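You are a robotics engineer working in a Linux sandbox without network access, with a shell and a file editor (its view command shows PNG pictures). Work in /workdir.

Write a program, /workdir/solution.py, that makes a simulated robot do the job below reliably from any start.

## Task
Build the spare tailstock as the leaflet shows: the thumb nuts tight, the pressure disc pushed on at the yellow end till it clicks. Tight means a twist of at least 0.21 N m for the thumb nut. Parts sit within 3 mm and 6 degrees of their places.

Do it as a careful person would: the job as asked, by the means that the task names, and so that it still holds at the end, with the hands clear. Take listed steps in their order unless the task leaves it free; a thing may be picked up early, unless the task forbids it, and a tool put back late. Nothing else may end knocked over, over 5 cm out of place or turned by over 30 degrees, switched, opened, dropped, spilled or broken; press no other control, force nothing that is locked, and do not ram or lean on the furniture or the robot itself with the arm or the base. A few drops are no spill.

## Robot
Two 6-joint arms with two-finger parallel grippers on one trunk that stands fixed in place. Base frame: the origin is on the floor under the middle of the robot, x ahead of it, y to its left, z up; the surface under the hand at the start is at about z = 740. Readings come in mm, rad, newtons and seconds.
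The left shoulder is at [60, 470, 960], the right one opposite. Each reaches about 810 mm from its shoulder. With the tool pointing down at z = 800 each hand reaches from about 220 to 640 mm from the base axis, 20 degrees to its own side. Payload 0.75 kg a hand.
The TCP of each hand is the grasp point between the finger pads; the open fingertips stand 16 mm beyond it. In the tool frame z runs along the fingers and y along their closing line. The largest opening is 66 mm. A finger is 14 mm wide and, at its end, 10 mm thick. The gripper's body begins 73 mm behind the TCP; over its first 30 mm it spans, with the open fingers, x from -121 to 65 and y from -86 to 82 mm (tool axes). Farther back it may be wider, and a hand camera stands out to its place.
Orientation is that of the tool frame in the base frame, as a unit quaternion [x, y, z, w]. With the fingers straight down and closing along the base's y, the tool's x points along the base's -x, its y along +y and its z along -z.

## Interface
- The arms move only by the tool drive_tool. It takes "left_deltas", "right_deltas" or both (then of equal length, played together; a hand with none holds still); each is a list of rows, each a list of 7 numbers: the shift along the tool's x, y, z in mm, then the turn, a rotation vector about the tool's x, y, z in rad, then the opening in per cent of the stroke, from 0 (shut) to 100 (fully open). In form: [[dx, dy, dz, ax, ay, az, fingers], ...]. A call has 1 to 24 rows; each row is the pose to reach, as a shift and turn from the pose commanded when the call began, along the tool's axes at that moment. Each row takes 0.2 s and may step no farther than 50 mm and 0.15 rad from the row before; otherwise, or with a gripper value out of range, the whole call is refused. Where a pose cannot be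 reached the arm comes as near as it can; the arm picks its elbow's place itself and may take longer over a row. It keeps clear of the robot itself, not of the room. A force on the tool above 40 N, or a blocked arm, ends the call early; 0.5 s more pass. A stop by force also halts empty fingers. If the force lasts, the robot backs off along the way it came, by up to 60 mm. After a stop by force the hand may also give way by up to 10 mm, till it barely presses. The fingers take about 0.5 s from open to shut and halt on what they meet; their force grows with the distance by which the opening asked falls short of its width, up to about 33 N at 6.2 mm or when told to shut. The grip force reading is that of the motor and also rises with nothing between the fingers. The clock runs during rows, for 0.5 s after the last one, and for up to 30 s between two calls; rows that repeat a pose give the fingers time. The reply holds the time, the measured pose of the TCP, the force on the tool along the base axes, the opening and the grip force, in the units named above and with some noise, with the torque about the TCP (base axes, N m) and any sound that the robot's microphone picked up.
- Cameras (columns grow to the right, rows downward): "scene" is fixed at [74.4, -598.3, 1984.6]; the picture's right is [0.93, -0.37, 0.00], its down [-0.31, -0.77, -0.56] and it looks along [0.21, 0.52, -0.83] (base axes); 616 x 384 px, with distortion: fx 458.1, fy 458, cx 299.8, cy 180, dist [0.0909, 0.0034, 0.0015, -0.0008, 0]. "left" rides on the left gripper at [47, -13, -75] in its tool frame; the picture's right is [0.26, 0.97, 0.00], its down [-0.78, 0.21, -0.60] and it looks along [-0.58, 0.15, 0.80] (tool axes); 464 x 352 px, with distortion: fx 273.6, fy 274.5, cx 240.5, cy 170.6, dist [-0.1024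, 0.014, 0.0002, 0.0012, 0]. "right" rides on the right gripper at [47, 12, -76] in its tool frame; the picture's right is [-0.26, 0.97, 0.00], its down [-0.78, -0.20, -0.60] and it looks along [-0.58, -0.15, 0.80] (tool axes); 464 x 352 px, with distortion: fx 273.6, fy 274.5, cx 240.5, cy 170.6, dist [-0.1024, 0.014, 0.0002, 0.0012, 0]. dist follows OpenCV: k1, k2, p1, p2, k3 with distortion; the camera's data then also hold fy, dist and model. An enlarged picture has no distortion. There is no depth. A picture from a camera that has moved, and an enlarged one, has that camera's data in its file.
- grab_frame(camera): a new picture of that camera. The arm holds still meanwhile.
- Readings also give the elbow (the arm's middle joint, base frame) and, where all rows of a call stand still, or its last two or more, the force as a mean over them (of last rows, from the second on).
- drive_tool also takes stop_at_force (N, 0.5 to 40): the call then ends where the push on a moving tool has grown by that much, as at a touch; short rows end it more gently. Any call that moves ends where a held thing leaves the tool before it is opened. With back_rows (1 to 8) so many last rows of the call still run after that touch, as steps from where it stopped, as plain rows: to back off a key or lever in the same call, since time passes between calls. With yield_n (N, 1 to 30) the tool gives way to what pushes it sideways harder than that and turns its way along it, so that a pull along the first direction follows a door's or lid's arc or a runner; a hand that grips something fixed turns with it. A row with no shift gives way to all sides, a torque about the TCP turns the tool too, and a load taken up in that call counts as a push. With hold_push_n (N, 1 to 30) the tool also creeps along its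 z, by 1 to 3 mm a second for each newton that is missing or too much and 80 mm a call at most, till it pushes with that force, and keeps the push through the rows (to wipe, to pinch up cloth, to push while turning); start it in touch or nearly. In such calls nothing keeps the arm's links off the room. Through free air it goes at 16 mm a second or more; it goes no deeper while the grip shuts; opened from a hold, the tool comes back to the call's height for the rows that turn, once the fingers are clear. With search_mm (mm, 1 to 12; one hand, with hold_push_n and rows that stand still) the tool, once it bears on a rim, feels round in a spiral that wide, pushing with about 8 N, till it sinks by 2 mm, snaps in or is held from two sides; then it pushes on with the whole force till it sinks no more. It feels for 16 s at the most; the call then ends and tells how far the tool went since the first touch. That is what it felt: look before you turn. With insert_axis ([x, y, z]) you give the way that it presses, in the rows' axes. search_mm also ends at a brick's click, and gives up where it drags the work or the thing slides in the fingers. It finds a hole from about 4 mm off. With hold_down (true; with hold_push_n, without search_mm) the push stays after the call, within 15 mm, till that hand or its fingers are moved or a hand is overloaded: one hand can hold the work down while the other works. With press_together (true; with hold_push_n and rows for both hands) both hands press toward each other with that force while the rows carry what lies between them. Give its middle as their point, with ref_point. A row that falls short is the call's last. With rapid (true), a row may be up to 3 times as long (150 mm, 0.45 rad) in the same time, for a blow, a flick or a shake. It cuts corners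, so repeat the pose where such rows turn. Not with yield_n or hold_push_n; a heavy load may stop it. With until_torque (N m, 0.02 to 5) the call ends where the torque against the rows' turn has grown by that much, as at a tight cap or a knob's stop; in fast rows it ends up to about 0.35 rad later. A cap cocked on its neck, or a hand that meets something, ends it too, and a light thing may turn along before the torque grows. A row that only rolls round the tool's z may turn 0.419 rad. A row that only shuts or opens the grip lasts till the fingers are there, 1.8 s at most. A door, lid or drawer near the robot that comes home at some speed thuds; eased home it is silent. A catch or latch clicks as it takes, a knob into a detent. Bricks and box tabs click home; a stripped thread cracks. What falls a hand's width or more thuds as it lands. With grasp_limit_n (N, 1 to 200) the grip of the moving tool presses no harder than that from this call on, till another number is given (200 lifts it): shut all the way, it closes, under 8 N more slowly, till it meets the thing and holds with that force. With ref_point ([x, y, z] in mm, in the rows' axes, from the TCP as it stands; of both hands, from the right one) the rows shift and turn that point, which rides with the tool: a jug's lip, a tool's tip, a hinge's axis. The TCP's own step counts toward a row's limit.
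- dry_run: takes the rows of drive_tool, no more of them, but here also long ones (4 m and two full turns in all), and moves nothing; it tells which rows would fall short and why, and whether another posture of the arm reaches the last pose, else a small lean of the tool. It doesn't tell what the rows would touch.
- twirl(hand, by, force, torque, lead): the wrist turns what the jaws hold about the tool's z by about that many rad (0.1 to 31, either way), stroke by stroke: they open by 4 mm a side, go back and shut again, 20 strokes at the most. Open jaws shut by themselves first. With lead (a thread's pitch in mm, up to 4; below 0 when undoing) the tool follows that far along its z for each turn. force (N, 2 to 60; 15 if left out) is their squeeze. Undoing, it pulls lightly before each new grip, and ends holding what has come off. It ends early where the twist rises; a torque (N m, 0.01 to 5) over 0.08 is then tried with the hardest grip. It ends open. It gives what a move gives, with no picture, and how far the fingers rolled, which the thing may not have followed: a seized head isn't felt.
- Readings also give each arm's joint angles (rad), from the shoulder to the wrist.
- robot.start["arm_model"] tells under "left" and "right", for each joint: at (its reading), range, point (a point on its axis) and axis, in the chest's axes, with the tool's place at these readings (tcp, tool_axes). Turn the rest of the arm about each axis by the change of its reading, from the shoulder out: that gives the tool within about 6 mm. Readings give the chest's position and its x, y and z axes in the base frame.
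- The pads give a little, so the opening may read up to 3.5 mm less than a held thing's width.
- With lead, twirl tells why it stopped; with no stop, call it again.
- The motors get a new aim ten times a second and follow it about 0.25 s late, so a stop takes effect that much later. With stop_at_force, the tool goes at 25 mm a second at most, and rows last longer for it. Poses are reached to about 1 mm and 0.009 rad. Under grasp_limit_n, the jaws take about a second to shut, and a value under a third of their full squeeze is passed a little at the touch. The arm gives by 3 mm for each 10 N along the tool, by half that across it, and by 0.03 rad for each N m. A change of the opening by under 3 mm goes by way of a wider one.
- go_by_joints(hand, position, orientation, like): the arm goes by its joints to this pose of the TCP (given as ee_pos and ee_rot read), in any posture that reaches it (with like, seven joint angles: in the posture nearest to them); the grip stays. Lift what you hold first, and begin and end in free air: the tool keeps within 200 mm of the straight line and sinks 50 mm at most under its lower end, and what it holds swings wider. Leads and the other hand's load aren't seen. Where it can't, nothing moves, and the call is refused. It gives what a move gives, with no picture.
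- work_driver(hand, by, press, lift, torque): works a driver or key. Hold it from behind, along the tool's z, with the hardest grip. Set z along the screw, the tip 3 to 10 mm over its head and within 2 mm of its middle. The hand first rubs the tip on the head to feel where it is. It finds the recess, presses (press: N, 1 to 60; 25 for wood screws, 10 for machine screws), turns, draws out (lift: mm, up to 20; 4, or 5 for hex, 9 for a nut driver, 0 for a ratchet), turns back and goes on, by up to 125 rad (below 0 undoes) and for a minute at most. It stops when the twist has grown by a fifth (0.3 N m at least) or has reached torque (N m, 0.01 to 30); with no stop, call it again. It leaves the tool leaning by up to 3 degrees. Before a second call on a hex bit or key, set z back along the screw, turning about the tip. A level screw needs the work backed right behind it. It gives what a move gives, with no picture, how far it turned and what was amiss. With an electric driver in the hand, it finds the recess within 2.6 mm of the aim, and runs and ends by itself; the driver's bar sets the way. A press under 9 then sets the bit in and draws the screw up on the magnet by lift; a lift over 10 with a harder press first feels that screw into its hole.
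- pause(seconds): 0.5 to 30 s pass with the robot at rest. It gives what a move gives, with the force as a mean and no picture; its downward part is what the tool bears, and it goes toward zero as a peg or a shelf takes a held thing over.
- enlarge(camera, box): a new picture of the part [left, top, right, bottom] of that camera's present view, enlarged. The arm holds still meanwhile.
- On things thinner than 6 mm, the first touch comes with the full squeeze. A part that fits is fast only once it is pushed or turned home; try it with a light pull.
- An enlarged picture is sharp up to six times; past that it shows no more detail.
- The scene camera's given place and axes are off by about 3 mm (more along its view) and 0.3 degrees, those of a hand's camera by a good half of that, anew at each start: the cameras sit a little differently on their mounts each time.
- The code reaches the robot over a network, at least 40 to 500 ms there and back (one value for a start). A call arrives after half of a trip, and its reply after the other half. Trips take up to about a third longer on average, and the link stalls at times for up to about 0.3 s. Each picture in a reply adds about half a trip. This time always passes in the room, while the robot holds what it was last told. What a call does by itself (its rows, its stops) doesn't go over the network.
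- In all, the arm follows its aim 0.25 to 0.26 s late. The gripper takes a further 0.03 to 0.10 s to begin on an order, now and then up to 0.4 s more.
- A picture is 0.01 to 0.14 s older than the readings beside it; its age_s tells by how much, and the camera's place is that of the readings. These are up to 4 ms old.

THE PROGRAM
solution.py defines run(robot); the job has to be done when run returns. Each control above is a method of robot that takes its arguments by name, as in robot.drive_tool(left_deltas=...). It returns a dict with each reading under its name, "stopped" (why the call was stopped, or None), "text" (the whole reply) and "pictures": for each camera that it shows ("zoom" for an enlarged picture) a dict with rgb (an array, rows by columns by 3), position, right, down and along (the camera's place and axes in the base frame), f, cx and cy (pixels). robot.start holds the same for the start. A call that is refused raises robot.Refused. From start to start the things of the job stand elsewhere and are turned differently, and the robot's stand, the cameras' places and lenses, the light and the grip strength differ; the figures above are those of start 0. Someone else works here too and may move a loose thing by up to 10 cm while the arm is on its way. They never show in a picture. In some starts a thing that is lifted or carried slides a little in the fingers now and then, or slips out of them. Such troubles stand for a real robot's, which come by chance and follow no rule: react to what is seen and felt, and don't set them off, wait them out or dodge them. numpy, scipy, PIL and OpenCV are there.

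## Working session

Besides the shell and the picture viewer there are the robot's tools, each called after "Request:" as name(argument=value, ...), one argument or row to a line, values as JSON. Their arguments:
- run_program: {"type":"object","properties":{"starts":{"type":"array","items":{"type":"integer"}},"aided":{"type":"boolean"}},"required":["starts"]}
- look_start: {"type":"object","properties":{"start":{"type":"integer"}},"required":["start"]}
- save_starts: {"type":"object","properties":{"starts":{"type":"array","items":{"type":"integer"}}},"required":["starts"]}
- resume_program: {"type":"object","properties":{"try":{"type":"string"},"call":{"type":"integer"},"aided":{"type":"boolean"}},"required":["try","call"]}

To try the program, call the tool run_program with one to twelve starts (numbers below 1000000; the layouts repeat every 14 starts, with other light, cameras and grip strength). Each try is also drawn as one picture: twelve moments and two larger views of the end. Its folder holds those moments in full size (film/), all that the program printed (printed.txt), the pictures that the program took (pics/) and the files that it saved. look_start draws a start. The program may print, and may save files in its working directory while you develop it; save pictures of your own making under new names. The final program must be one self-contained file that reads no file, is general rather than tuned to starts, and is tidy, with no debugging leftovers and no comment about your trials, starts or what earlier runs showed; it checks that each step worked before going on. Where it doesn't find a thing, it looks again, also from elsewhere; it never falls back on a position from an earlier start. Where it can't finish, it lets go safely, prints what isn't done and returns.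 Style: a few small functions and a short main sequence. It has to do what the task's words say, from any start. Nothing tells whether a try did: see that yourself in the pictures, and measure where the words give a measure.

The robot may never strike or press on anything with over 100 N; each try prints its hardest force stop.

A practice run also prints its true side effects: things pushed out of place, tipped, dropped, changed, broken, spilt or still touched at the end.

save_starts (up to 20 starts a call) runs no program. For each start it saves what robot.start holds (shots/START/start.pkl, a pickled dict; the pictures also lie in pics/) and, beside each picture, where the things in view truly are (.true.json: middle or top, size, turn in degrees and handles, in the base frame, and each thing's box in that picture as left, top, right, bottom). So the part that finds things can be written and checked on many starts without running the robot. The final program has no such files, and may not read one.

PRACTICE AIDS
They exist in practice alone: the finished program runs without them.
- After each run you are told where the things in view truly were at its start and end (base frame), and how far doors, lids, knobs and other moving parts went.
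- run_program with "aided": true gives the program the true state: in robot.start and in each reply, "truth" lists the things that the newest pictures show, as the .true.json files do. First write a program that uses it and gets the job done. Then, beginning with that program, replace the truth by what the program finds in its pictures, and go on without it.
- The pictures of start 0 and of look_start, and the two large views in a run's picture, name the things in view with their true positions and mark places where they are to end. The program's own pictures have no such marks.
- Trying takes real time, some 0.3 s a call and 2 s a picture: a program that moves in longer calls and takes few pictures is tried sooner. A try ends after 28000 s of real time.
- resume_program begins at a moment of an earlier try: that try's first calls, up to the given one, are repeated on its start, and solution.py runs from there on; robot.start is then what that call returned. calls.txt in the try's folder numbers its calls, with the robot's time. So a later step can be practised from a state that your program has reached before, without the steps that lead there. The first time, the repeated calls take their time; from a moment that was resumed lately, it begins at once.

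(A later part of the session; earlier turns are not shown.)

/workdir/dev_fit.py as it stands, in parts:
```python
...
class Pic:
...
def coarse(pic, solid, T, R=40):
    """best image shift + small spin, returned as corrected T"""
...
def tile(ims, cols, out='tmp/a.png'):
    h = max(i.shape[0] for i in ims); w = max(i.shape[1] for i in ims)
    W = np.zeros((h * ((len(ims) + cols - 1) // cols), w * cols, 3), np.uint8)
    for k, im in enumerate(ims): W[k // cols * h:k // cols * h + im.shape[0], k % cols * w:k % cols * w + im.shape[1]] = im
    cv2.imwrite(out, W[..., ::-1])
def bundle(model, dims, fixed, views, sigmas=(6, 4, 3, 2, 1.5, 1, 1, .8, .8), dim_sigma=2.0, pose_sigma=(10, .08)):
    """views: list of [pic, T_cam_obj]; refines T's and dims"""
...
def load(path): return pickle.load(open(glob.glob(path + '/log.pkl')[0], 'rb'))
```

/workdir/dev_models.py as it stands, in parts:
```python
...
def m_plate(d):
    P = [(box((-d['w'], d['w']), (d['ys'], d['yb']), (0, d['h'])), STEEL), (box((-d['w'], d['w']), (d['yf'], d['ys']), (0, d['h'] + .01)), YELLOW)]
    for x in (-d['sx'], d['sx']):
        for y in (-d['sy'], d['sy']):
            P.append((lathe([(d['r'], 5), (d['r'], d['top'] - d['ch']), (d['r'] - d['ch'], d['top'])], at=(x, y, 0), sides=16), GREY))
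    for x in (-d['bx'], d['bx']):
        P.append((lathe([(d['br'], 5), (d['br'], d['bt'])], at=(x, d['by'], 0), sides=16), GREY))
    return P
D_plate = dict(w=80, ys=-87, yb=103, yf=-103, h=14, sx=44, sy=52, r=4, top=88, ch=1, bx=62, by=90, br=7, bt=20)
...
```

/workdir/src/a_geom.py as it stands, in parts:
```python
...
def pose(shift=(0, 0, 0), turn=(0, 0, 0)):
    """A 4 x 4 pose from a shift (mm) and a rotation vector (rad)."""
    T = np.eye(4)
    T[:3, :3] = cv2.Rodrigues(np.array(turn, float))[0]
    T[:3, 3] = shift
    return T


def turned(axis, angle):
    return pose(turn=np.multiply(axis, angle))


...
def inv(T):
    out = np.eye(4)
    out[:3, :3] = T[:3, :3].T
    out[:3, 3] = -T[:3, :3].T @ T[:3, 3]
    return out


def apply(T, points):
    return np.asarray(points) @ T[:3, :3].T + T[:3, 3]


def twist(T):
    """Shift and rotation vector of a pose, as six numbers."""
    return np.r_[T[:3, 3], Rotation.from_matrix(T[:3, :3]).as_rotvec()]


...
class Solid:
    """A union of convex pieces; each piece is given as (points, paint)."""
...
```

Request:
run_program(
  starts=[24],
)

```text
start 24: the program ran to its end; ended at 287 s after 224 calls; force stops 0; side effects: none; picture: runs/008_start24/film.png
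truly, at the start (base frame, mm): bearing half middle [566.0, 260.0, 750.0], turned -171.0 degrees; bearing half middle [443.0, -283.0, 750.0], turned -89.0 degrees; bearing block middle [342.0, 213.0, 761.0], turned 85.0 degrees; bearing cap middle [378.0, -131.0, 759.0], turned -83.0 degrees; bearing half middle [313.0, 147.0, 750.0], turned 112.0 degrees; bearing half middle [538.0, -355.0, 750.0], turned -86.0 degrees; bearing block middle [300.0, 388.0, 761.0], turned -89.0 degrees; bearing cap middle [554.0, -261.0, 759.0], turned 180.0 degrees; steel spindle middle [534.0, 31.0, 773.0], turned -178.0 degrees; thumb nut middle [275.0, -136.0, 753.0], turned -69.0 degrees; thumb nut middle [232.0, -244.0, 753.0], turned 79.0 degrees; thumb nut middle [342.0, -317.0, 753.0], turned -72.0 degrees; thumb nut middle [501.0, -425.0, 753.0], turned 54.0 degrees; pressure disc middle [538.0, -130.0, 777.0], turned -176.0 degrees; nut board middle [285.0, -280.0, 748.0], turned -90.0 degrees; spindle rest middle [534.0, -13.0, 755.0], turned -88.0 degrees
truly, at the end (base frame, mm): bearing half middle [566.0, 260.0, 750.0], turned -171.0 degrees; bearing half middle [443.0, -283.0, 750.0], turned -89.0 degrees; bearing block middle [342.0, 213.0, 761.0], turned 85.0 degrees; bearing cap middle [378.0, -131.0, 759.0], turned -83.0 degrees; bearing half middle [313.0, 147.0, 750.0], turned 112.0 degrees; bearing half middle [538.0, -355.0, 750.0], turned -86.0 degrees; bearing block middle [300.0, 388.0, 761.0], turned -89.0 degrees; bearing cap middle [554.0, -261.0, 759.0], turned 180.0 degrees; steel spindle middle [534.0, 31.0, 773.0], turned -178.0 degrees; thumb nut middle [275.0, -136.0, 753.0], turned -69.0 degrees; thumb nut middle [232.0, -244.0, 753.0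], turned 79.0 degrees; thumb nut middle [342.0, -317.0, 753.0], turned -72.0 degrees; thumb nut middle [501.0, -425.0, 753.0], turned 54.0 degrees; pressure disc middle [538.0, -130.0, 777.0], turned -176.0 degrees; nut board middle [285.0, -280.0, 748.0], turned -90.0 degrees
1.417, 1.073]
1 5 [ -1.    3.3 -11.3] [10.5, -19.2, 1.0] [1.061, 0.695, 0.0, 1.011, -0.091, 1.414, 1.073]
1 6 [ -3.    5.5 -14.1] [10.4, -21.1, 1.1] [1.061, 0.691, 0.0, 1.021, -0.091, 1.41, 1.073]
1 7 [ -2.4   6.5 -14.5] [11.2, -20.6, 0.8] [1.059, 0.684, 0.0, 1.037, -0.091, 1.4, 1.07]
1 8 [ -2.3   9.1 -12.9] [10.8, -21.3, 1.2] [1.058, 0.681, 0.0, 1.04, -0.091, 1.4, 1.068]
1 7 [ -2.2   9.2 -12.8] [5.7, -10.9, -1.0] [1.058, 0.679, 0.0, 1.042, -0.091, 1.398, 1.068]
1 6 [-0.8  7.1 -9.6] [-4.1, 6.2, -5.3] [1.058, 0.679, 0.0, 1.035, -0.091, 1.4, 1.068]
1 5 [-0.3  7.  -9.7] [-4.2, 7.5, -5.6] [1.058, 0.679, 0.0, 1.033, -0.091, 1.4, 1.07]
1 4 [ 0.1  5.7 -6.2] [-4.7, 9.7, -5.4] [1.058, 0.677, 0.0, 1.025, -0.091, 1.401, 1.07]
1 3 [ 0.6  5.9 -4.3] [-6.3, 11.1, -5.3] [1.058, 0.677, 0.0, 1.019, -0.091, 1.407, 1.07]
1 2 [ 1.2  2.5 -0.7] [-7.7, 14.8, -5.1] [1.058, 0.677, 0.0, 1.007, -0.091, 1.412, 1.07]
1 1 [1.5 1.7 1.7] [-8.4, 16.9, -3.8] [1.058, 0.677, 0.0, 0.997, -0.091, 1.417, 1.07]
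1 0 [2.3 0.1 4.9] [-9.9, 19.0, -3.3] [1.059, 0.679, 0.0, 0.986, -0.091, 1.421, 1.07]
2 1 [ 2.3 -0.1  5. ] [-6.2, 13.0, -1.6] [1.059, 0.679, 0.0, 0.984, -0.091, 1.421, 1.07]
2 2 [2.1 0.  5. ] [-8.5, 17.0, -3.8] [1.059, 0.681, 0.0, 0.984, -0.091, 1.422, 1.07]
2 3 [1.1 0.1 3.4] [-3.0, 7.4, -1.0] [1.059, 0.681, 0.0, 0.983, -0.091, 1.426, 1.07]
2 4 [0.7 0.6 3.9] [-9.0, 17.3, -5.2] [1.059, 0.681, 0.0, 0.981, -0.091, 1.431, 1.07]
2 5 [-1.1  0.7  4.9] [-4.1, 9.7, -2.3] [1.059, 0.681, 0.0, 0.981, -0.091, 1.431, 1.07]
2 6 [-1.5  1.2  5. ] [-7.5, 14.0, -5.6] [1.061, 0.681, 0.0, 0.979, -0.091, 1.435, 1.07]
2 7 [0.8 0.3 7.3] [-7.6, 15.2, -4.0] [1.061, 0.681, 0.0, 0.974, -0.091, 1.44, 1.07]
2 8 [0.6 0.2 8.8] [-9.6, 15.9, -4.5] [1.061, 0.681, 0.0, 0.969, -0.091, 1.443, 1.07]
2 7 [0.6 0.  9.1] [-9.3, 16.5, -4.6] [1.061, 0.681, 0.0, 0.969, -0.091, 1.443, 1.07]
2 6 [ 0.7 -0.2  9.2] [-3.4, 7.0, 0.0] [1.061, 0.681, 0.0, 0.967, -0.091, 1.443, 1.07]
2 5 [ 0.7 -0.3  9.2] [-2.7, 5.7, 0.0] [1.061, 0.681, 0.0, 0.967, -0.091, 1.443, 1.07]
2 4 [ 0.8 -0.1  7.6] [4.9, -8.6, 4.7] [1.061, 0.682, 0.0, 0.969, -0.091, 1.438, 1.07]
2 3 [ 0.8 -0.7  6.2] [5.0, -6.8, 4.6] [1.061, 0.682, 0.0, 0.974, -0.091, 1.433, 1.07]
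2 2 [0.1 0.2 3.6] [4.7, -7.4, 3.9] [1.061, 0.682, 0.0, 0.981, -0.091, 1.429, 1.07]
2 1 [ 0.2 -0.1  3.3] [3.6, -5.9, 3.4] [1.061, 0.682, 0.0, 0.981, -0.091, 1.428, 1.07]
2 0 [-0.6  0.6  2.1] [4.6, -9.1, 4.8] [1.061, 0.682, 0.0, 0.986, -0.091, 1.424, 1.07]
[340.81863718 -23.5        924.87272165] 542.3821677407768
```

```bash
cd /workdir; head -22 runs/008_start24/printed.txt; cat > t4.py <<'EOF'
from dev_fit import *
np.set_printoptions(suppress=True, linewidth=200, precision=2)
import sys
log = load(sys.argv[1])
D_plate.update(sx=45, sy=50, w=79.8, ys=-87.6, yb=100, yf=-103.8, h=15.3, top=81.7, bx=62, by=86.7, bt=21, br=5.3, ch=.8, r=3.8)
S = Solid(m_plate(D_plate))
import io, contextlib
def fit(pic, T, R=50):
    v = [[pic, coarse(pic, S, T, R)]]
    with contextlib.redirect_stdout(io.StringIO()) as o: bundle(m_plate, D_plate, list(D_plate), v, sigmas=(6,4,3,2,1.5,1,.8), pose_sigma=(30,.2))
    return v[0][1], o.getvalue().split('\n')[0]
pic = Pic(log[1]); T, q = fit(pic, inv(pic.T) @ pose([385, -15, 740])); W = pic.T @ T; print(twist(W), q)
W = pose(np.r_[W[:2, 3], 740])
out = []
for p in log[2:]:
    pic = Pic(p); T, q = fit(pic, inv(pic.T) @ W)
    side = p['cam']; st = p['state']
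    Tr = pose(st[side + '_ee_pos'], Rotation.from_quat(st[side + '_ee_rot']).as_rotvec())
    true = W @ inv(T) @ inv(pic.T) @ Tr
    out.append(dict(side=side, tag=p['tag'], q=st[side + '_joint angles'], read=Tr, cam=pic.T, T=T, qual=q, cmd=p['cmd'], force=st[side+'_wrist_force']))
    print(side, p['tag'], np.array(st[side + '_joint angles']), 'err', true[:3, 3] - Tr[:3, 3], twist(true @ inv(Tr))[3:] * 57.3, 'lag', Tr[:3,3] - p['cmd'][0], q[6:])
pickle.dump((W, out), open('tmp/kin.pkl', 'wb'))
EOF
time python3 t4.py runs/008_start24
```

```text
[340.81863718   3.5        924.87272165] 558.9619091523
0 1 [-1.2 -2.2  2.8] [-11.0, 17.2, -3.9] [1.065, 0.682, 0.0, 0.984, -0.091, 1.421, 1.073]
0 2 [-1.2 -0.2  3.4] [-7.9, 13.1, -2.9] [1.063, 0.682, 0.0, 0.984, -0.091, 1.422, 1.073]
0 3 [ 1.2 -1.1  2.8] [-8.3, 14.1, -2.9] [1.061, 0.682, 0.0, 0.983, -0.091, 1.422, 1.072]
0 4 [ 2.3 -1.2  3. ] [-11.4, 18.4, -4.2] [1.061, 0.686, 0.0, 0.976, -0.091, 1.426, 1.07]
0 5 [ 1.8 -0.9  4.7] [-10.9, 17.7, -3.7] [1.059, 0.686, 0.0, 0.974, -0.091, 1.426, 1.068]
0 6 [3.3 0.2 3.1] [-10.3, 19.4, -4.1] [1.058, 0.688, 0.0, 0.972, -0.091, 1.426, 1.066]
0 7 [5.4 0.  4.8] [-11.5, 18.0, -4.1] [1.054, 0.693, 0.0, 0.962, -0.091, 1.433, 1.065]
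0 8 [5.7 0.  4.6] [-10.5, 18.2, -3.3] [1.054, 0.693, 0.0, 0.96, -0.091, 1.433, 1.063]
0 7 [ 5.9 -0.1  4.7] [-2.9, 5.2, 1.2] [1.054, 0.695, 0.0, 0.96, -0.091, 1.433, 1.063]
0 6 [5.9 0.  4.6] [2.2, -2.2, 2.8] [1.054, 0.695, 0.0, 0.96, -0.091, 1.433, 1.063]
0 5 [5.9 0.1 4.3] [1.3, -2.8, 1.5] [1.054, 0.695, 0.0, 0.96, -0.091, 1.433, 1.063]
0 4 [ 5.5 -0.2  2.1] [5.2, -8.7, 4.1] [1.054, 0.695, 0.0, 0.965, -0.091, 1.433, 1.066]
0 3 [4.3 0.3 1.1] [6.1, -10.0, 3.2] [1.056, 0.695, 0.0, 0.97, -0.091, 1.429, 1.068]
0 2 [ 3.2 -0.4  1.3] [-0.7, 3.3, -0.2] [1.059, 0.695, 0.0, 0.97, -0.091, 1.429, 1.07]
0 1 [ 2.5 -0.8  0. ] [6.5, -11.5, 4.1] [1.059, 0.695, 0.0, 0.974, -0.091, 1.429, 1.07]
0 0 [ 0.6 -0.1 -0.5] [3.8, -6.1, 2.2] [1.061, 0.695, 0.0, 0.977, -0.091, 1.428, 1.073]
1 1 [ 0.2  0.3 -2.8] [7.6, -13.9, 2.6] [1.061, 0.695, 0.0, 0.983, -0.091, 1.426, 1.073]
1 2 [-0.7  1.4 -5.3] [8.1, -15.0, 3.5] [1.061, 0.695, 0.0, 0.99, -0.091, 1.422, 1.073]
1 3 [-0.9  1.8 -5.8] [8.7, -15.5, 2.4] [1.061, 0.695, 0.0, 0.991, -0.091, 1.422, 1.073]
1 4 [ -1.5   3.4 -10.7] [11.3, -19.1, 0.8] [1.061, 0.695, 0.0, 1.005, -0.091, 1.417, 1.073]
1 5 [ -1.    3.3 -11.3] [10.5, -19.2, 1.0] [1.061, 0.695, 0.0, 1.011, -0.091, 1.414, 1.073]
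[396.29   2.35 734.42   0.    -0.     0.  ] rms,w [[0.28, 0.84]]
left pose [ 0.64  0.53  0.    1.26  0.45  1.34 -0.79] err [ 4.3   0.46 -7.91] [ 5.01 -0.2  -1.36] lag [0.05 4.34 3.87] [[0.4, 0.79]]
left pose [ 0.95 -0.02  0.    2.34  0.56  0.14 -0.34] err [ 3.93 -4.08 -5.87] [ 2.65  0.3  -3.29] lag [ 1.53  1.92 -0.45] [[0.42, 0.78]]
left pose [ 1.12  0.68  0.    0.84 -0.2   1.63 -0.14] err [11.8  -0.63 -1.61] [ 3.67 -2.27  0.77] lag [-0.1   2.55  3.61] [[0.46, 0.66]]
left pose [ 0.95  0.25  0.    1.82  0.02  0.66 -0.78] err [ 6.64 -1.07 -6.17] [ 3.65 -1.18 -1.67] lag [-4.55 -0.77 -7.76] [[0.36, 0.78]]
left pose [ 1.44  0.39  0.    1.31 -0.44  1.35  1.36] err [39.11  2.13 18.65] [ 1.87  2.93 -0.28] lag [0.2  1.74 1.35] [[0.71, 0.68]]
left pose [ 0.85  0.61  0.    1.17  0.17  1.24 -1.19] err [ 7.15  1.72 -6.02] [ 4.93 -1.34 -0.75] lag [-2.55  0.36  3.89] [[0.42, 0.74]]
left pose [ 1.15  0.62  0.    1.18 -0.32  1.27 -0.38] err [11.24  0.17 -1.48] [ 3.2  -2.65  0.01] lag [-0.81  0.28  0.58] [[0.42, 0.73]]
left pose [0.83 0.4  0.   1.39 0.34 1.14 0.86] err [11.07  4.05 -8.53] [ 4.5  -0.76 -0.89] lag [  0.2   -0.61 -10.83] [[0.37, 0.66]]
left pose [ 0.45  0.17  0.    2.02  0.91  0.86 -1.58] err [-1.15 -2.07 -5.58] [ 3.48  1.05 -3.31] lag [ 1.95 -2.71 -2.72] [[0.43, 0.76]]
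left pose [ 1.18  0.64  0.    1.18 -0.3   1.19  1.48] err [14.7   3.46 -0.79] [ 2.73 -2.66 -0.16] lag [1.16 3.59 3.24] [[0.44, 0.77]]
left pose [ 1.06  0.23  0.    1.94 -0.15  0.47  0.73] err [ 8.97 -0.92 -5.71] [ 3.03 -1.46 -1.83] lag [-0.02 -0.54 -6.59] [[0.43, 0.73]]
left pose [ 0.77  0.35  0.    1.67  0.43  0.86 -0.64] err [ 4.88  1.48 -7.26] [ 3.97 -0.43 -2.07] lag [-0.59  1.81  4.7 ] [[0.4, 0.74]]
left pose [ 0.91  0.37  0.    1.25  0.01  1.36 -0.9 ] err [ 9.08  0.9  -4.07] [ 4.43 -1.81  0.21] lag [1.36 1.28 4.64] [[0.37, 0.76]]
left pose [0.89 0.1  0.   1.86 0.27 0.8  0.28] err [ 8.34  0.57 -8.73] [ 3.75 -1.   -1.73] lag [ 0.23 -0.23 -5.62] [[0.4, 0.78]]
left pose [ 1.25  0.55  0.    1.3  -0.38  1.16  1.37] err [30.93  0.33  6.81] [ 3.03  3.57 -0.16] lag [0.07 2.02 5.57] [[0.77, 0.56]]
left pose [ 0.79  0.33  0.    1.55  0.29  1.06 -0.48] err [ 7.91  1.4  -7.17] [ 4.39 -0.7  -1.34] lag [ -0.3   -0.06 -10.4 ] [[0.37, 0.73]]
left pose [ 1.31  0.46  0.    1.53 -0.58  1.04  0.72] err [20.04  1.52 -1.78] [ 0.48 -1.88 -1.01] lag [-0.3   2.09  3.74] [[0.73, 0.54]]
left pose [ 1.01  0.08  0.    1.92 -0.08  0.71 -0.27] err [ 9.48 -0.84 -5.7 ] [ 3.55 -1.65 -1.27] lag [-2.08 -3.59 -1.59] [[0.37, 0.76]]
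left pose [1.02 0.33 0.   1.29 0.07 1.22 1.43] err [15.88  1.76 -4.46] [ 4.03 -1.37  0.36] lag [-2.69  2.58  3.37] [[0.44, 0.76]]
left pose [ 0.94  0.34  0.    1.66  0.03  0.77 -0.95] err [ 7.58  0.19 -6.22] [ 3.85 -1.34 -1.31] lag [-1.28 -2.56  3.67] [[0.38, 0.77]]
left pose [ 0.64  0.18  0.    2.09  1.01  0.63 -1.02] err [-2.31 -1.62 -6.57] [ 2.82  0.63 -3.77] lag [-0.35 -1.93 -4.17] [[0.49, 0.77]]
left pose [ 1.28  0.65  0.    0.84 -0.38  1.71 -0.11] err [63.34 14.7  -8.53] [ 2.69  8.4  -3.73] lag [0.82 2.75 2.46] [[0.67, 0.49]]
left pose [ 0.96 -0.01  0.    1.9  -0.04  0.84 -0.59] err [ 9.78  0.24 -3.17] [ 4.1  -1.26 -1.09] lag [-2.19 -1.7  -3.74] [[0.47, 0.76]]
left pose [ 1.3   0.07  0.    1.75 -0.35  1.04  0.71] err [51.06 -6.57 15.19] [ 3.95  5.4  -0.35] lag [1.17 1.38 3.46] [[0.65, 0.61]]
left hyst 0 1 [ 1.06  0.71  0.    0.98 -0.09  1.43  1.07] err [36.4  15.43 -1.08] [ 0.46  7.91 -3.11] lag [  1.28   0.3  -11.17] [[0.64, 0.43]]
left hyst 0 -1 [ 1.06  0.67  0.    1.02 -0.09  1.41  1.07] err [32.47  8.32 -1.33] [ 2.15  6.73 -2.25] lag [-2.62  1.8  -2.67] [[0.57, 0.43]]
left hyst 1 1 [ 1.06  0.66  0.    1.01 -0.09  1.41  1.07] err [23.48  1.82 -1.79] [ 3.86  4.45 -1.89] lag [0.18 3.7  6.83] [[0.62, 0.42]]
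left hyst 1 -1 [ 1.07  0.7   0.    0.99 -0.09  1.42  1.08] err [31.45  4.45  1.31] [ 3.83  7.28 -1.56] lag [ -2.92   0.1  -12.17] [[0.67, 0.4]]
left hyst 2 1 [ 1.06  0.7   0.    0.98 -0.09  1.43  1.07] err [31.76  7.71 -0.28] [ 2.9   6.73 -2.36] lag [-0.82 -0.1  -4.37] [[0.6, 0.43]]
left hyst 2 -1 [ 1.06  0.7   0.    1.   -0.09  1.42  1.07] err [34.37  4.62  2.28] [ 3.53  7.85 -1.11] lag [ -1.82   2.1  -10.17] [[0.74, 0.39]]
left hystr 0 1 [ 1.07  0.72  0.    0.97 -0.1   1.44  1.07] err [14.26  4.71 -3.18] [ 3.45 -2.4   0.2 ] lag [ -2.32  -2.3  -11.47] [[0.46, 0.65]]
left hystr 0 -1 [ 1.06  0.67  0.    0.99 -0.09  1.42  1.07] err [25.27  4.36 -1.9 ] [ 3.63  4.91 -1.79] lag [-1.22  0.6   5.53] [[0.59, 0.45]]
left hystr 1 1 [ 1.06  0.72  0.    0.98 -0.09  1.43  1.07] err [13.38  4.46 -3.79] [ 3.5  -2.45  0.14] lag [ -0.22   1.5  -13.17] [[0.42, 0.64]]
left hystr 1 -1 [ 1.07  0.68  0.    0.99 -0.09  1.42  1.07] err [32.91  7.87 -0.23] [ 2.86  6.82 -2.2 ] lag [-0.32 -0.5   4.83] [[0.57, 0.46]]
left hystr 2 1 [ 1.06  0.68  0.    0.98 -0.09  1.43  1.07] err [23.7   2.58 -0.21] [ 3.87  4.78 -1.41] lag [-0.12 -1.7   3.83] [[0.58, 0.44]]
left hystr 2 -1 [ 1.06  0.68  0.    0.99 -0.09  1.42  1.06] err [33.58  6.73  0.97] [ 2.8   7.11 -2.18] lag [-0.92 -1.3   2.63] [[0.58, 0.47]]
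right pose [ 0.76  0.19  0.    1.72  0.28  0.99 -0.54] err [ 5.5   0.15 -2.41] [-3.18 -1.9   3.56] lag [-1.21 -5.33  2.5 ] [[0.38, 0.78]]
right pose [ 0.55  0.48  0.    1.1   0.4   1.61 -0.92] err [ 8.61 -0.38 -3.57] [-3.37 -1.09  2.77] lag [ 0.71 -3.02  4.58] [[0.37, 0.79]]
right pose [ 1.03  0.18  0.    1.68 -0.18  1.03 -0.58] err [10.04  1.12  1.11] [-3.48 -2.27  3.  ] lag [ 3.62  0.73 -8.72] [[0.31, 0.81]]
right pose [0.66 0.41 0.   1.41 0.49 1.28 0.08] err [ 4.5   0.17 -3.36] [-3.11 -1.61  3.58] lag [-2.82 -0.05  4.74] [[0.49, 0.76]]
right pose [0.8  0.29 0.   1.76 0.4  0.81 0.06] err [ 3.92  1.82 -3.05] [-3.34 -1.47  4.11] lag [ 1.54 -1.89 -8.23] [[0.42, 0.71]]
right pose [ 1.28  0.22  0.    1.72 -0.44  1.03  0.57] err [30.89 -2.1  12.79] [-1.33  3.63  2.94] lag [ 2.34 -3.9  -5.29] [[0.63, 0.65]]
right pose [ 0.97  0.52  0.    1.19 -0.07  1.36 -0.75] err [ 9.84 -1.91  0.07] [-3.12 -2.23  2.7 ] lag [-3.15 -4.83  2.39] [[0.29, 0.8]]
right pose [0.75 0.47 0.   1.28 0.39 1.31 0.78] err [ 5.02 -0.11 -4.96] [-2.9  -1.92  3.37] lag [  0.1    0.8  -13.35] [[0.37, 0.81]]
right pose [0.94 0.47 0.   1.34 0.11 1.12 1.03] err [ 6.56  0.78 -1.9 ] [-3.16 -1.98  3.08] lag [ 0.52  1.32 11.58] [[0.35, 0.77]]
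right pose [ 1.44  0.4   0.    1.59 -0.68  1.05  2.06] err [8.34 6.19 4.19] [-2.63 -3.15  2.54] lag [2.67 1.35 2.39] [[0.41, 0.79]]
right pose [ 1.23  0.77  0.    0.97 -0.44  1.5   0.02] err [10.15  2.5   3.96] [-3.14 -2.42  2.2 ] lag [ 0.11 -0.49  3.69] [[0.34, 0.71]]
right pose [ 1.25  0.12  0.    1.91 -0.42  0.71  1.62] err [26.34  4.84 15.07] [-2.94  3.5   2.71] lag [ 2.26  1.12 -5.33] [[0.64, 0.7]]
right pose [ 1.15  0.28  0.    1.85 -0.42  0.61  1.22] err [12.05  2.48  1.36] [-2.8   0.52  3.25] lag [-0.1  -3.29  2.49] [[0.56, 0.69]]
right pose [ 0.99  0.54  0.    1.29 -0.07  1.19 -0.41] err [ 8.52 -0.69 -0.7 ] [-3.33 -2.18  2.97] lag [-1.53 -0.27  4.36] [[0.35, 0.77]]
right pose [0.75 0.48 0.   1.33 0.35 1.29 0.03] err [ 6.75  0.08 -2.62] [-3.18 -1.58  3.33] lag [ -0.13   0.75 -14.55] [[0.44, 0.77]]
right pose [ 1.47  0.54  0.    1.46 -0.74  1.16  2.13] err [8.06 6.12 4.49] [-2.59 -2.92  2.58] lag [ 4.68 -1.95  4.13] [[0.47, 0.79]]
right pose [ 0.55  0.6   0.    1.21  0.53  1.43 -1.07] err [ 5.4  -1.84 -4.51] [-2.73 -1.46  3.49] lag [-4.65 -1.49  3.76] [[0.41, 0.76]]
right pose [ 1.37  0.08  0.    2.08 -0.77  0.71  1.23] err [9.05 6.32 5.38] [-3.08 -3.15  2.9 ] lag [2.06 0.26 2.13] [[0.44, 0.8]]
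right pose [0.72 0.48 0.   1.4  0.45 1.17 0.15] err [ 5.36 -0.79 -6.52] [-2.86 -1.54  3.8 ] lag [-1.78 -1.11  3.66] [[0.43, 0.79]]
right pose [ 1.16  0.56  0.    1.06 -0.17  1.46  0.95] err [39.85 12.06 12.58] [-4.41  7.84 -0.21] lag [ 1.31 -2.53  4.07] [[0.62, 0.57]]
right pose [ 0.42  0.35  0.    1.72  0.74  1.1  -1.65] err [ 2.06  0.71 -5.18] [-2.7  -1.02  4.13] lag [-4.75 -1.93  2.96] [[0.4, 0.76]]
right pose [ 0.71 -0.09  0.    2.01  0.36  0.88 -0.61] err [ 5.18  0.01 -4.73] [-3.25 -1.95  3.66] lag [ 0.78  1.86 -2.95] [[0.36, 0.79]]
right pose [ 0.67  0.76  0.    0.98  0.44  1.5  -0.6 ] err [ 5.3  -1.4  -3.86] [-3.03 -1.53  3.12] lag [-3.57 -0.62  2.87] [[0.36, 0.77]]
right pose [ 1.5   0.48  0.    1.5  -0.72  1.18  2.05] err [7.72 6.82 5.21] [-2.49 -2.96  2.41] lag [ 1.7  -3.09  3.72] [[0.46, 0.77]]
right hyst 0 1 [ 1.03  0.64  0.    1.1  -0.09  1.37  1.05] err [16.61 12.2   5.89] [-5.32  5.69 -0.02] lag [ 5.38 -2.8  -7.97] [[0.56, 0.51]]
right hyst 0 -1 [ 1.04  0.62  0.    1.12 -0.09  1.36  1.06] err [ 7.39  2.15 -0.57] [-3.2  -2.14  2.7 ] lag [-0.12 -1.8  -4.77] [[0.37, 0.69]]
right hyst 1 1 [ 1.04  0.65  0.    1.11 -0.09  1.37  1.07] err [8.05 0.01 0.15] [-3.11 -2.14  2.74] lag [ -0.32   0.3  -14.27] [[0.34, 0.74]]
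right hyst 1 -1 [ 1.04  0.6   0.    1.13 -0.09  1.36  1.06] err [28.15  0.97  4.73] [-2.36  8.3  -0.77] lag [ 1.78 -0.9   4.73] [[0.51, 0.61]]
right hyst 2 1 [ 1.04  0.6   0.    1.1  -0.09  1.37  1.06] err [7.62 0.33 0.38] [-3.16 -2.03  2.5 ] lag [2.18 0.5  9.83] [[0.36, 0.67]]
right hyst 2 -1 [ 1.04  0.61  0.    1.14 -0.09  1.36  1.06] err [25.84 10.15  6.22] [-4.88  7.45 -0.38] lag [-1.52 -5.1  -3.57] [[0.52, 0.56]]
right hystr 0 1 [ 1.03  0.59  0.    1.13 -0.08  1.36  1.06] err [22.83  4.9   4.25] [-3.79  6.38  0.35] lag [ 0.68 -3.8   5.73] [[0.51, 0.59]]
right hystr 0 -1 [ 1.04  0.65  0.    1.1  -0.1   1.38  1.07] err [26.93 12.71  2.62] [-5.81  7.49 -0.9 ] lag [ -0.62  -0.7  -14.57] [[0.52, 0.57]]
right hystr 1 1 [ 1.04  0.64  0.    1.11 -0.08  1.37  1.05] err [22.63  2.52  3.57] [-3.3   6.17  0.19] lag [  1.28  -1.9  -14.17] [[0.53, 0.6]]
right hystr 1 -1 [ 1.04  0.6   0.    1.14 -0.09  1.35  1.06] err [22.24  7.05  6.89] [-4.05  6.89  0.32] lag [-1.32 -2.8  -1.17] [[0.59, 0.51]]
right hystr 2 1 [ 1.04  0.6   0.    1.13 -0.09  1.36  1.05] err [20.48  9.51  8.2 ] [-4.67  6.81  0.1 ] lag [-0.02 -2.7  -0.87] [[0.57, 0.52]]
right hystr 2 -1 [ 1.04  0.61  0.    1.12 -0.09  1.36  1.06] err [24.67  9.65  3.62] [-4.88  6.76  0.02] lag [ 0.18 -1.2   3.93] [[0.52, 0.56]]
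real	0m32.478s
user	0m32.904s
sys	0m0.744s
```

```bash
cd /workdir; cat > dev_kin.py <<'EOF'
from dev_fit import *
from scipy.optimize import least_squares
np.set_printoptions(suppress=True, linewidth=200, precision=2)
def joints(side, q):
    s = -1 if side == 'left' else 1
    return np.array([s * q[0], q[1], q[3], s * q[4], q[5], s * q[6]])
def chain(side, q):
    T = pose([60, 470 if side == 'left' else -470, 960]); F = []
    for off, ax, a in (((0,0,0), Z, q[0]), ((0,0,0), Y, q[1]), ((59.55,0,300), Y, q[2] - np.pi/2), ((200,0,0), X, q[3]), ((100,0,0), Y, q[4]), ((104.7,0,0), X, q[5])):
        T = T @ pose(off, ax * a); F.append((T[:3, 3], T[:3, :3] @ ax, T))
    return T @ pose((95, 0, 0), Y * np.pi / 2), F
def gravity(side, q):
    T, F = chain(side, q)
    masses = [(1, .8, (20, 0, 200)), (2, .32, (100, 0, 0)), (3, .41, (50, 0, 0)), (4, .12, (45, 0, 0)), (5, .65, (0, 0, 10))]
    tau = np.zeros(6)
    for link, m, c in masses:
        P = apply(F[link][2], c)
        for j in range(link + 1): tau[j] += np.cross((P - F[j][0]) / 1000, [0, 0, -9.81 * m]) @ F[j][1]
    return tau
EOF
cat > t5.py <<'EOF'
from dev_kin import *
import io, contextlib
W0, out = pickle.load(open('tmp/kin.pkl', 'rb'))
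log = load('runs/008_start24')[2:]
print('FK check', np.array([twist(inv(chain(o['side'], joints(o['side'], o['q']))[0]) @ o['read']) * [1,1,1,57,57,57] for o in out]).std(0), np.array([twist(inv(chain(o['side'], joints(o['side'], o['q']))[0]) @ o['read']) * [1,1,1,57,57,57] for o in out]).mean(0))
for s in ('left','right'):
    E=np.array([twist(inv(o['read']) @ o['cam']) for o in out if o['side']==s]); print('tool->cam', s, E.mean(0).round(4).tolist(), (E.std(0)*[1,1,1,57,57,57]))
D_plate.update(sx=45, sy=50, w=79.8, ys=-87.6, yb=100, yf=-103.8, h=15.3, top=81.7, bx=62, by=86.7, bt=21, br=5.3, ch=.8, r=3.8)
def predict(x, o):
    k = 0 if o['side'] == 'left' else 1
    q = joints(o['side'], o['q']); dq = x[k*6:k*6+6] + x[24:30] * gravity(o['side'], q)
    cam = chain(o['side'], q + dq)[0] @ inv(chain(o['side'], q)[0]) @ o['cam'] @ pose(x[12+k*6:15+k*6], x[15+k*6:18+k*6])
    return inv(cam) @ W0 @ pose([x[30], x[31], 0], Z * x[32])
sig = np.r_[np.full(12, .05), np.tile([2,2,2,.004,.004,.004], 2), np.full(6, .03), 8, 8, .005]
def res1(x, o): return twist(inv(predict(x, o)) @ o['T']) * [1,1,1,57.3,57.3,57.3]
def solve(use):
    r = least_squares(lambda x: np.r_[np.concatenate([res1(x, o) / [.7,.7,.7,.2,.2,.2] for o in use]), x / sig], np.zeros(33), x_scale=sig, loss='soft_l1')
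    x = r.x; print('offsets deg', x[:12] * 57.3, '\ncam', x[12:24] * np.tile([1,1,1,57,57,57], 2), '\ncompl deg/Nm', x[24:30] * 57.3, 'plate', x[30:])
    print('rms', np.array([res1(x, o) for o in use]).std(0)); return x
x = solve([o for o in out if eval(o['qual'][6:])[0][0] < .5])
for o, p in zip(out, log):
    v = [[Pic(p), predict(x, o)]]
    with contextlib.redirect_stdout(io.StringIO()) as t: bundle(m_plate, D_plate, list(D_plate), v, sigmas=(3,2,1.5,1,.8), pose_sigma=(10,.05))
    o['T'] = v[0][1]; o['qual'] = t.getvalue().split('\n')[0]
x = solve(out)
for o in out[14:36] + out[60:]: print(o['side'], o['tag'], res1(x, o), o['qual'][6:])
pickle.dump((W0, out, x), open('tmp/kin2.pkl', 'wb'))
EOF
time python3 t5.py
```

```text
FK check [0.6  0.64 0.62 0.09 0.09 0.08] [ 0.01  0.08  0.06 -0.01 -0.03 -0.01]
tool->cam left [46.6814, -12.5718, -76.8442, -0.5442, -0.4186, 1.2635] [0.93 1.08 0.98 0.15 0.19 0.18]
tool->cam right [46.8645, 12.2327, -74.8347, -0.4492, -0.5828, 1.7575] [0.88 0.77 1.   0.17 0.22 0.21]
offsets deg [-1.07  1.59 -0.56  3.9   1.82 -1.45  0.99  1.09 -0.32 -3.09  1.32 -1.49] 
cam [-2.31  3.27  1.26  0.26  0.08  0.07  1.12  0.4  -1.95  0.05 -0.27 -0.24] 
compl deg/Nm [-0.   -0.05 -0.12 -0.15 -0.04  1.3 ] plate [-9.17 -1.87  0.  ]
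rms [0.77 0.7  0.68 0.24 0.21 0.12]
offsets deg [-1.08  1.32 -0.33  3.84  1.8  -1.52  1.07  0.97 -0.21 -3.11  1.31 -1.48] 
cam [-2.75  2.39  2.05  0.2   0.12  0.1   0.94 -0.17 -2.01 -0.05 -0.25 -0.22] 
compl deg/Nm [ 0.   -0.04 -0.13 -0.01  0.08  0.66] plate [-10.    -1.86   0.  ]
rms [0.76 0.69 0.74 0.23 0.18 0.12]
left pose [-0.31 -0.65  0.66  0.09 -0.04  0.09] [[0.42, 0.77]]
left pose [-0.12  0.36  0.06 -0.15  0.09 -0.08] [[0.37, 0.73]]
left pose [-1.93 -0.18  1.19  0.08 -0.28  0.3 ] [[0.43, 0.75]]
left pose [-0.16  0.73  0.86 -0.05  0.13  0.08] [[0.38, 0.77]]
left pose [ 0.2   0.81 -0.94 -0.6  -0.17 -0.46] [[0.43, 0.75]]
left pose [-1.61  0.37 -0.43 -0.24  0.08 -0.01] [[0.39, 0.76]]
left pose [ 1.84 -1.33 -0.2  -0.18  0.3   0.06] [[0.48, 0.77]]
left pose [ 0.73 -0.72  0.91  0.06  0.04 -0.14] [[0.4, 0.7]]
left pose [ 1.86 -0.77 -0.33 -0.45 -0.27  0.25] [[0.48, 0.76]]
left pose [-1.04 -0.52  1.39 -0.16 -0.18  0.06] [[0.4, 0.79]]
left hyst 0 1 [-0.14  0.18 -0.13 -0.04  0.15  0.04] [[0.44, 0.64]]
left hyst 0 -1 [-0.27  0.84  0.32 -0.06  0.13 -0.02] [[0.39, 0.65]]
left hyst 1 1 [-0.52  0.83 -0.24  0.3  -0.1  -0.03] [[0.42, 0.66]]
left hyst 1 -1 [ 0.84 -0.53  0.7   0.02  0.17 -0.  ] [[0.41, 0.65]]
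left hyst 2 1 [-1.18 -0.57  0.82 -0.   -0.09 -0.06] [[0.4, 0.65]]
left hyst 2 -1 [ 0.2   0.2  -0.39 -0.07  0.2  -0.01] [[0.46, 0.64]]
left hystr 0 1 [ 0.08 -0.22 -0.39  0.06  0.1  -0.11] [[0.46, 0.64]]
left hystr 0 -1 [-0.1  -0.73 -0.15  0.    0.04 -0.14] [[0.46, 0.67]]
left hystr 1 1 [ 0.68  0.07  0.19  0.01  0.14 -0.12] [[0.4, 0.64]]
left hystr 1 -1 [-0.47 -1.    0.31 -0.22  0.32 -0.22] [[0.41, 0.67]]
left hystr 2 1 [ 0.59  0.4  -0.89 -0.15  0.02 -0.04] [[0.37, 0.67]]
left hystr 2 -1 [-0.63  0.56 -0.34 -0.02  0.31 -0.01] [[0.38, 0.68]]
right hyst 0 1 [ 0.06 -0.72  0.5   0.03  0.13  0.08] [[0.35, 0.68]]
right hyst 0 -1 [ 0.56 -0.82  0.58  0.03  0.13  0.05] [[0.36, 0.69]]
right hyst 1 1 [-0.08  1.04 -0.19 -0.01  0.15  0.05] [[0.34, 0.74]]
right hyst 1 -1 [-0.29 -0.06  0.38  0.01  0.03  0.11] [[0.31, 0.79]]
right hyst 2 1 [ 0.76  0.81 -0.27 -0.03  0.03  0.12] [[0.36, 0.68]]
right hyst 2 -1 [ 0.63 -0.64 -0.94 -0.04  0.16  0.17] [[0.35, 0.69]]
right hystr 0 1 [-0.4   0.28  0.24  0.    0.14  0.02] [[0.31, 0.75]]
right hystr 0 -1 [ 0.29 -0.93  0.16 -0.12  0.04 -0.03] [[0.35, 0.77]]
right hystr 1 1 [-0.87  0.23 -1.23  0.01  0.06 -0.02] [[0.34, 0.78]]
right hystr 1 -1 [0.41 0.14 0.72 0.03 0.02 0.03] [[0.35, 0.67]]
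right hystr 2 1 [ 1.72  0.16  0.    0.12  0.36 -0.03] [[0.36, 0.68]]
right hystr 2 -1 [-1.02  0.02  1.72 -0.07  0.43 -0.07] [[0.38, 0.69]]
real	3m49.279s
user	3m52.339s
sys	0m0.489s
```

```bash
cd /workdir; cat > t6.py <<'EOF'
from dev_kin import *
W0, out, x0 = pickle.load(open('tmp/kin2.pkl', 'rb'))
for o in out:
    o['qq'] = joints(o['side'], o['q']); o['tau'] = gravity(o['side'], o['qq'])
    T, F = chain(o['side'], o['qq'])
mount = {'left': pose([46.68, -12.57, -76.84], [-0.5442, -0.4186, 1.2635]), 'right': pose([46.86, 12.23, -74.83], [-0.4492, -0.5828, 1.7575])}
def predict(x, o):
    k = 0 if o['side'] == 'left' else 1
    dq = x[k*6:k*6+6] + x[24:30] * o['tau'] + x[33:39] * np.tanh(o['tau'] / .03)
    cam = chain(o['side'], o['qq'] + dq)[0] @ mount[o['side']] @ pose(x[12+k*6:15+k*6], x[15+k*6:18+k*6])
    return inv(cam) @ pose([x[30], x[31], x[39]]) @ W0 @ pose(turn=Z * x[32])
def res1(x, o): return twist(inv(predict(x, o)) @ o['T']) * [1,1,1,57.3,57.3,57.3]
for name, kc, kb in (('offsets', 1e-6, 1e-6), ('compl', .03, 1e-6), ('both', .03, .01)):
    sig = np.r_[np.full(12, .05), np.tile([2,2,2,.004,.004,.004], 2), np.full(6, kc), 10, 10, .005, np.full(6, kb), 1]
    x = np.zeros(40); wt = 1 / np.array([.4,.4,.4,.15,.15,.1])
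    f = lambda x: np.r_[np.concatenate([res1(x, o) * wt for o in out]), x / sig]
    for it in range(3):
        r = f(x); J = np.array([(f(x + np.eye(40)[i] * sig[i] * 1e-3) - r) / 1e-3 for i in range(40)]).T
        w = 1 / np.sqrt(1 + (r / 2) ** 2) if it else np.ones(len(r)); w[-40:] = 1
        x = x - sig * np.linalg.lstsq(J * w[:, None], r * w, rcond=None)[0]
    print(name, 'offsets deg', x[:12] * 57.3, '\ncam', x[12:24] * np.tile([1,1,1,57,57,57], 2), '\ncompl deg/Nm', x[24:30] * 57.3, 'plate', x[30:33], x[39], 'play', x[33:39] * 57.3)
    print('rms', np.array([res1(x, o) for o in out]).std(0), 'hyst', np.array([res1(x, o) for o in out[24:36]]).std(0), np.array([res1(x, o) for o in out[60:]]).std(0))
print(np.array([o['tau'] for o in out]).mean(0), np.array([o['tau'] for o in out]).std(0))
for o in out[24:36]+out[60:]: print(o['side'], o['tag'], res1(x, o))
# command against reading, in joint space
def ik(side, T, q):
    for _ in range(6):
        A, F = chain(side, q); J = np.array([np.r_[np.cross(a, A[:3, 3] - p), a] for p, a, _ in F]).T
        q = q + np.linalg.solve(J, np.r_[T[:3, 3] - A[:3, 3], twist(T @ inv(A))[3:]])
    return q
for o in out[12:36]:
    T = np.eye(4); T[:3, 3], T[:3, :3] = o['cmd']; print(o['tag'], np.round((o['qq'] - ik(o['side'], T, o['qq'])) * 1000), o['tau'])
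EOF
time python3 t6.py
```

```text
offsets offsets deg [-1.28  0.72 -0.46  3.87  1.82 -1.79  1.32  0.69 -0.6  -3.1   1.36 -1.17] 
cam [-2.52  0.57  2.73  0.18  0.12  0.11  0.85 -1.17 -2.41 -0.16 -0.23 -0.19] 
compl deg/Nm [ 0. -0.  0. -0.  0.  0.] plate [-12.88  -1.24   0.  ] -1.1243117081439813 play [ 0.  0. -0. -0.  0.  0.]
rms [0.79 0.91 0.84 0.28 0.22 0.22] hyst [0.46 0.87 0.75 0.17 0.13 0.15] [0.63 0.69 0.77 0.12 0.16 0.09]
compl offsets deg [-1.06  1.37 -0.83  3.85  1.89 -1.57  1.12  1.33 -0.96 -3.12  1.42 -1.38] 
cam [-2.46  0.99  2.41  0.2   0.1   0.1   0.69 -0.58 -2.54 -0.07 -0.22 -0.19] 
compl deg/Nm [ 0.   -0.05 -0.   -0.31 -0.09  2.53] plate [-10.39  -1.29   0.  ] -1.1604121357654043 play [-0.  0. -0.  0. -0.  0.]
rms [0.77 0.93 0.8  0.25 0.22 0.21] hyst [0.46 0.87 0.76 0.17 0.13 0.15] [0.63 0.69 0.77 0.12 0.16 0.09]
both offsets deg [-1.04  1.28 -0.84  3.85  1.92 -1.54  1.1   1.23 -0.96 -3.13  1.43 -1.41] 
cam [-2.4   1.08  2.41  0.2   0.11  0.1   0.68 -0.44 -2.51 -0.04 -0.24 -0.2 ] 
compl deg/Nm [-0.   -0.05  0.01 -0.51  0.09  0.35] plate [-10.07  -1.31   0.  ] -1.0698558548615162 play [-0.    0.1  -0.07  0.04 -0.05  0.16]
rms [0.76 0.93 0.8  0.25 0.23 0.21] hyst [0.46 0.87 0.76 0.17 0.13 0.15] [0.63 0.69 0.77 0.12 0.16 0.09]
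[ 0.    7.09  3.56 -0.    0.1   0.  ] [0.   1.15 0.14 0.21 0.11 0.01]
left hyst 0 1 [ 1.31 -0.76  2.56 -0.17 -0.04  0.07]
left hyst 0 -1 [-0.34  0.74 -0.66  0.13  0.25 -0.05]
left hyst 1 1 [ 0.25  0.76  0.4   0.28 -0.12  0.01]
left hyst 1 -1 [ 0.02 -0.63  0.59  0.02  0.15  0.07]
left hyst 2 1 [ 0.11 -0.21  0.96  0.05 -0.09 -0.08]
left hyst 2 -1 [ 0.19  0.02 -0.07  0.03  0.03  0.03]
left hystr 0 1 [0.02 0.14 0.75 0.15 0.12 0.01]
left hystr 0 -1 [ 0.68 -0.12  0.59 -0.06  0.   -0.09]
left hystr 1 1 [-0.33  0.86  0.27  0.25  0.3  -0.01]
left hystr 1 -1 [ 0.71  0.11  0.11 -0.18  0.07 -0.17]
left hystr 2 1 [-0.13  0.25  0.52 -0.08  0.02  0.06]
left hystr 2 -1 [-0.11 -2.48  1.27 -0.27  0.19 -0.48]
right hyst 0 1 [0.03 0.51 0.97 0.   0.14 0.15]
right hyst 0 -1 [-0.35 -1.39 -1.51 -0.22  0.22  0.02]
right hyst 1 1 [-0.02  0.24 -0.13 -0.11  0.05  0.11]
right hyst 1 -1 [ 0.84 -1.14  0.59 -0.06 -0.01  0.15]
right hyst 2 1 [ 0.78  0.06  1.82 -0.12 -0.09  0.1 ]
right hyst 2 -1 [ 0.49 -0.41 -0.24 -0.08  0.04  0.11]
right hystr 0 1 [-0.12  0.3   0.6   0.12  0.1   0.15]
right hystr 0 -1 [ 0.51 -1.26  0.23 -0.28  0.08  0.01]
right hystr 1 1 [-1.42  0.68  0.31  0.01  0.37  0.14]
right hystr 1 -1 [ 0.71 -0.96 -0.25 -0.16 -0.16  0.14]
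right hystr 2 1 [ 0.87 -0.42  0.29  0.06  0.33  0.02]
right hystr 2 -1 [ 0.04 -0.67 -0.12 -0.28  0.28 -0.16]
pose [  4. -11.   7.  -6.  -6.  -3.] [0.   6.85 3.74 0.06 0.16 0.01]
pose [ 0. 17. -8.  2.  9.  1.] [ 0.    5.29  3.65  0.1   0.31 -0.02]
pose [ -2. -16.   9.   3.   2.  -2.] [ 0.    7.57  3.59 -0.29  0.1  -0.  ]
pose [-0. 17.  5. -1. -5.  6.] [ 0.    6.54  3.61  0.19  0.18 -0.01]
pose [  0. -18.  17.   3.  -8.  -4.] [ 0.    7.05  3.45 -0.33  0.06  0.02]
pose [-18.  12. -12.  26.   9. -29.] [ 0.    5.15  3.62 -0.02  0.35  0.01]
pose [ -5. -20.  17.   2.  -7.  11.] [ 0.    6.71  3.8  -0.01  0.22 -0.02]
pose [ -8.  -4.  -6.   7.   5. -12.] [0.   6.51 3.56 0.06 0.3  0.02]
pose [ -2.  17. -12.  10.  12.  -3.] [ 0.    5.19  3.08  0.28 -0.01 -0.02]
pose [  4. -20.  22.  -5. -14.   1.] [ 0.    8.04  3.59 -0.26  0.02  0.02]
pose [-13.  14. -10.  14.  16. -11.] [0.   4.72 3.73 0.01 0.33 0.02]
pose [  1. -13.   5.   2.  -1.   8.] [ 0.    5.19  3.72 -0.24  0.22  0.01]
hyst 0 1 [  2.  26. -11.   3.   7.   2.] [ 0.    8.3   3.61 -0.12  0.05  0.  ]
hyst 0 -1 [ -2. -12.  28.   3. -11.  -1.] [ 0.    8.16  3.62 -0.12  0.06  0.  ]
hyst 1 1 [  3. -26.  26.   3.  -9.   2.] [ 0.    8.12  3.64 -0.12  0.07 -0.  ]
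hyst 1 -1 [-7. 19.  3.  3.  3. -7.] [ 0.    8.27  3.61 -0.12  0.05  0.  ]
hyst 2 1 [ -2.  14. -11.   3.  10.   6.] [ 0.    8.27  3.62 -0.12  0.06  0.  ]
hyst 2 -1 [-2. 14.  9.  3. -0.  2.] [ 0.    8.25  3.61 -0.12  0.05  0.  ]
hystr 0 1 [ -7.  31. -16.   8.  16.   2.] [ 0.    8.32  3.6  -0.12  0.04  0.  ]
hystr 0 -1 [ -0. -14.   5.   3.   2.  -1.] [ 0.    8.17  3.64 -0.12  0.07 -0.  ]
hystr 1 1 [ -0.  31. -12.   1.  14.   4.] [ 0.    8.31  3.6  -0.12  0.04  0.  ]
hystr 1 -1 [ -5. -11.   7.   6.  -4.  -3.] [ 0.    8.19  3.64 -0.12  0.07 -0.  ]
hystr 2 1 [-4. -4. -9.  6.  9. -3.] [ 0.    8.21  3.64 -0.12  0.07 -0.  ]
hystr 2 -1 [-4. -4. -2.  1. -4.  7.] [ 0.    8.22  3.64 -0.12  0.07 -0.  ]
real	0m19.943s
user	0m20.764s
sys	0m0.244s
```

```bash
cd /workdir; cat > dev_arm.py <<'EOF'
import pickle, time
UPPER, FORE, HAND, KINK = np.hypot(300, 59.55), 300.0, 199.7, np.arctan2(59.55, 300)
LINKS = (((0, 0, 0), Z, 0), ((0, 0, 0), Y, 0), ((59.55, 0, 300), Y, -np.pi / 2), ((200, 0, 0), X, 0), ((100, 0, 0), Y, 0), ((104.7, 0, 0), X, 0))
def chain(S, q):
    T, pts, axes = pose(S), [], []
    for (off, ax, z), a in zip(LINKS, q):
        T = T @ pose(off, ax * (a + z)); pts.append(T[:3, 3]); axes.append(T[:3, :3] @ ax)
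    return T @ pose((95, 0, 0), Y * np.pi / 2), np.array(pts), np.array(axes)
def jac(S, q):
    T, p, a = chain(S, q); return np.c_[np.cross(a, T[:3, 3] - p), a].T
def ik(S, T):
    w = T[:3, 3] - HAND * T[:3, 2] - S
    g = np.arccos(np.clip((w @ w - UPPER**2 - FORE**2) / (2 * UPPER * FORE), -1, 1))
    a1 = np.arctan2(np.hypot(w[0], w[1]), w[2]) - np.arctan2(FORE * np.sin(g), UPPER + FORE * np.cos(g))
    q1 = np.arctan2(w[1], w[0])
    M = (inv(turned(Z, q1) @ turned(Y, a1 + g - np.pi / 2)) @ T @ turned(Y, -np.pi / 2))
    return np.array([q1, a1 - KINK, g + KINK, np.arctan2(M[1, 0], -M[2, 0]), np.arccos(M[0, 0]), np.arctan2(M[0, 1], M[0, 2])])
DOWN = turned(Y, np.pi)
LOG = []
class JArm:
    def __init__(s, robot, side):
        s.robot, s.side, s.g = robot, side, 100; s.S = np.array([60, 470 if side == 'left' else -470, 960.]); s.r = robot.start
    def q(s):
        q = s.r[s.side + '_joint angles']; m = -1 if s.side == 'left' else 1
        return np.array([m * q[0], q[1], q[3], m * q[4], q[5], m * q[6]])
    def fk(s, q): return chain(s.S, q)[0]
    def rec(s, tag):
        LOG.append(dict(tag=tag, side=s.side, q=s.q(), cmd=ik(s.S, s.cmd), r={k: v for k, v in s.r.items() if k not in ('pictures', 'text', 'truth')}))
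    def jump(s, T):
        s.r = s.robot.go_by_joints(hand=s.side, position=T[:3, 3].tolist(), orientation=Rotation.from_matrix(T[:3, :3]).as_quat().tolist()); s.cmd = T; s.rec('jump')
    def play(s, qs, tag='', **kw):
        Ts = [s.fk(q) for q in qs]
        s.r = s.robot.drive_tool(**{s.side + '_deltas': [[*map(float, twist(inv(s.cmd) @ T)), s.g] for T in Ts]}, **kw); s.cmd = Ts[-1]; s.rec(tag)
        if s.r['stopped']: print('STOP', s.r['stopped'])
    def pause(s, t=.5, tag='pause'): s.r = s.robot.pause(seconds=t); s.rec(tag)
EOF
cat > exp.py <<'EOF'
def run(robot):
    rng = np.random.default_rng(0)
    try:
        for side, P in (('left', (445, 150, 900)), ('right', (330, -350, 900))):
            A = JArm(robot, side)
            T = pose(P) @ DOWN; A.jump(T); q0 = ik(A.S, T); print(A.r['text'])
            for _ in range(6): A.pause(.5, 'creep')
            A.pause(5, 'creep')
            for k in list(range(1, 11)) + list(range(9, -11, -1)) + list(range(-9, 1)):
                A.play([q0 + k * np.array([.003, .006, -.006, .004, .004, .004])], 'ramp')
            for _ in range(4): A.pause(.5, 'creep2')
            F = np.array([.006, .022, -.02, .008, .012, .008])
            for n, rep in ((8, 1), (8, 2)):
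                for t in range(5):
                    q = q0 + rng.normal(size=6) * .015
                    A.play([q + F * a * (-1) ** k for k, a in enumerate(np.linspace(1.5, .4, n)) for _ in range(rep)] + [q], f'dither{rep}')
            A.jump(pose((300, 470 if side == 'left' else -470, 1000)) @ DOWN)
    finally:
        pickle.dump(LOG, open('log.pkl', 'wb'))
EOF
cat src/a_geom.py dev_arm.py exp.py > solution.py
```

```text
(no output)
```

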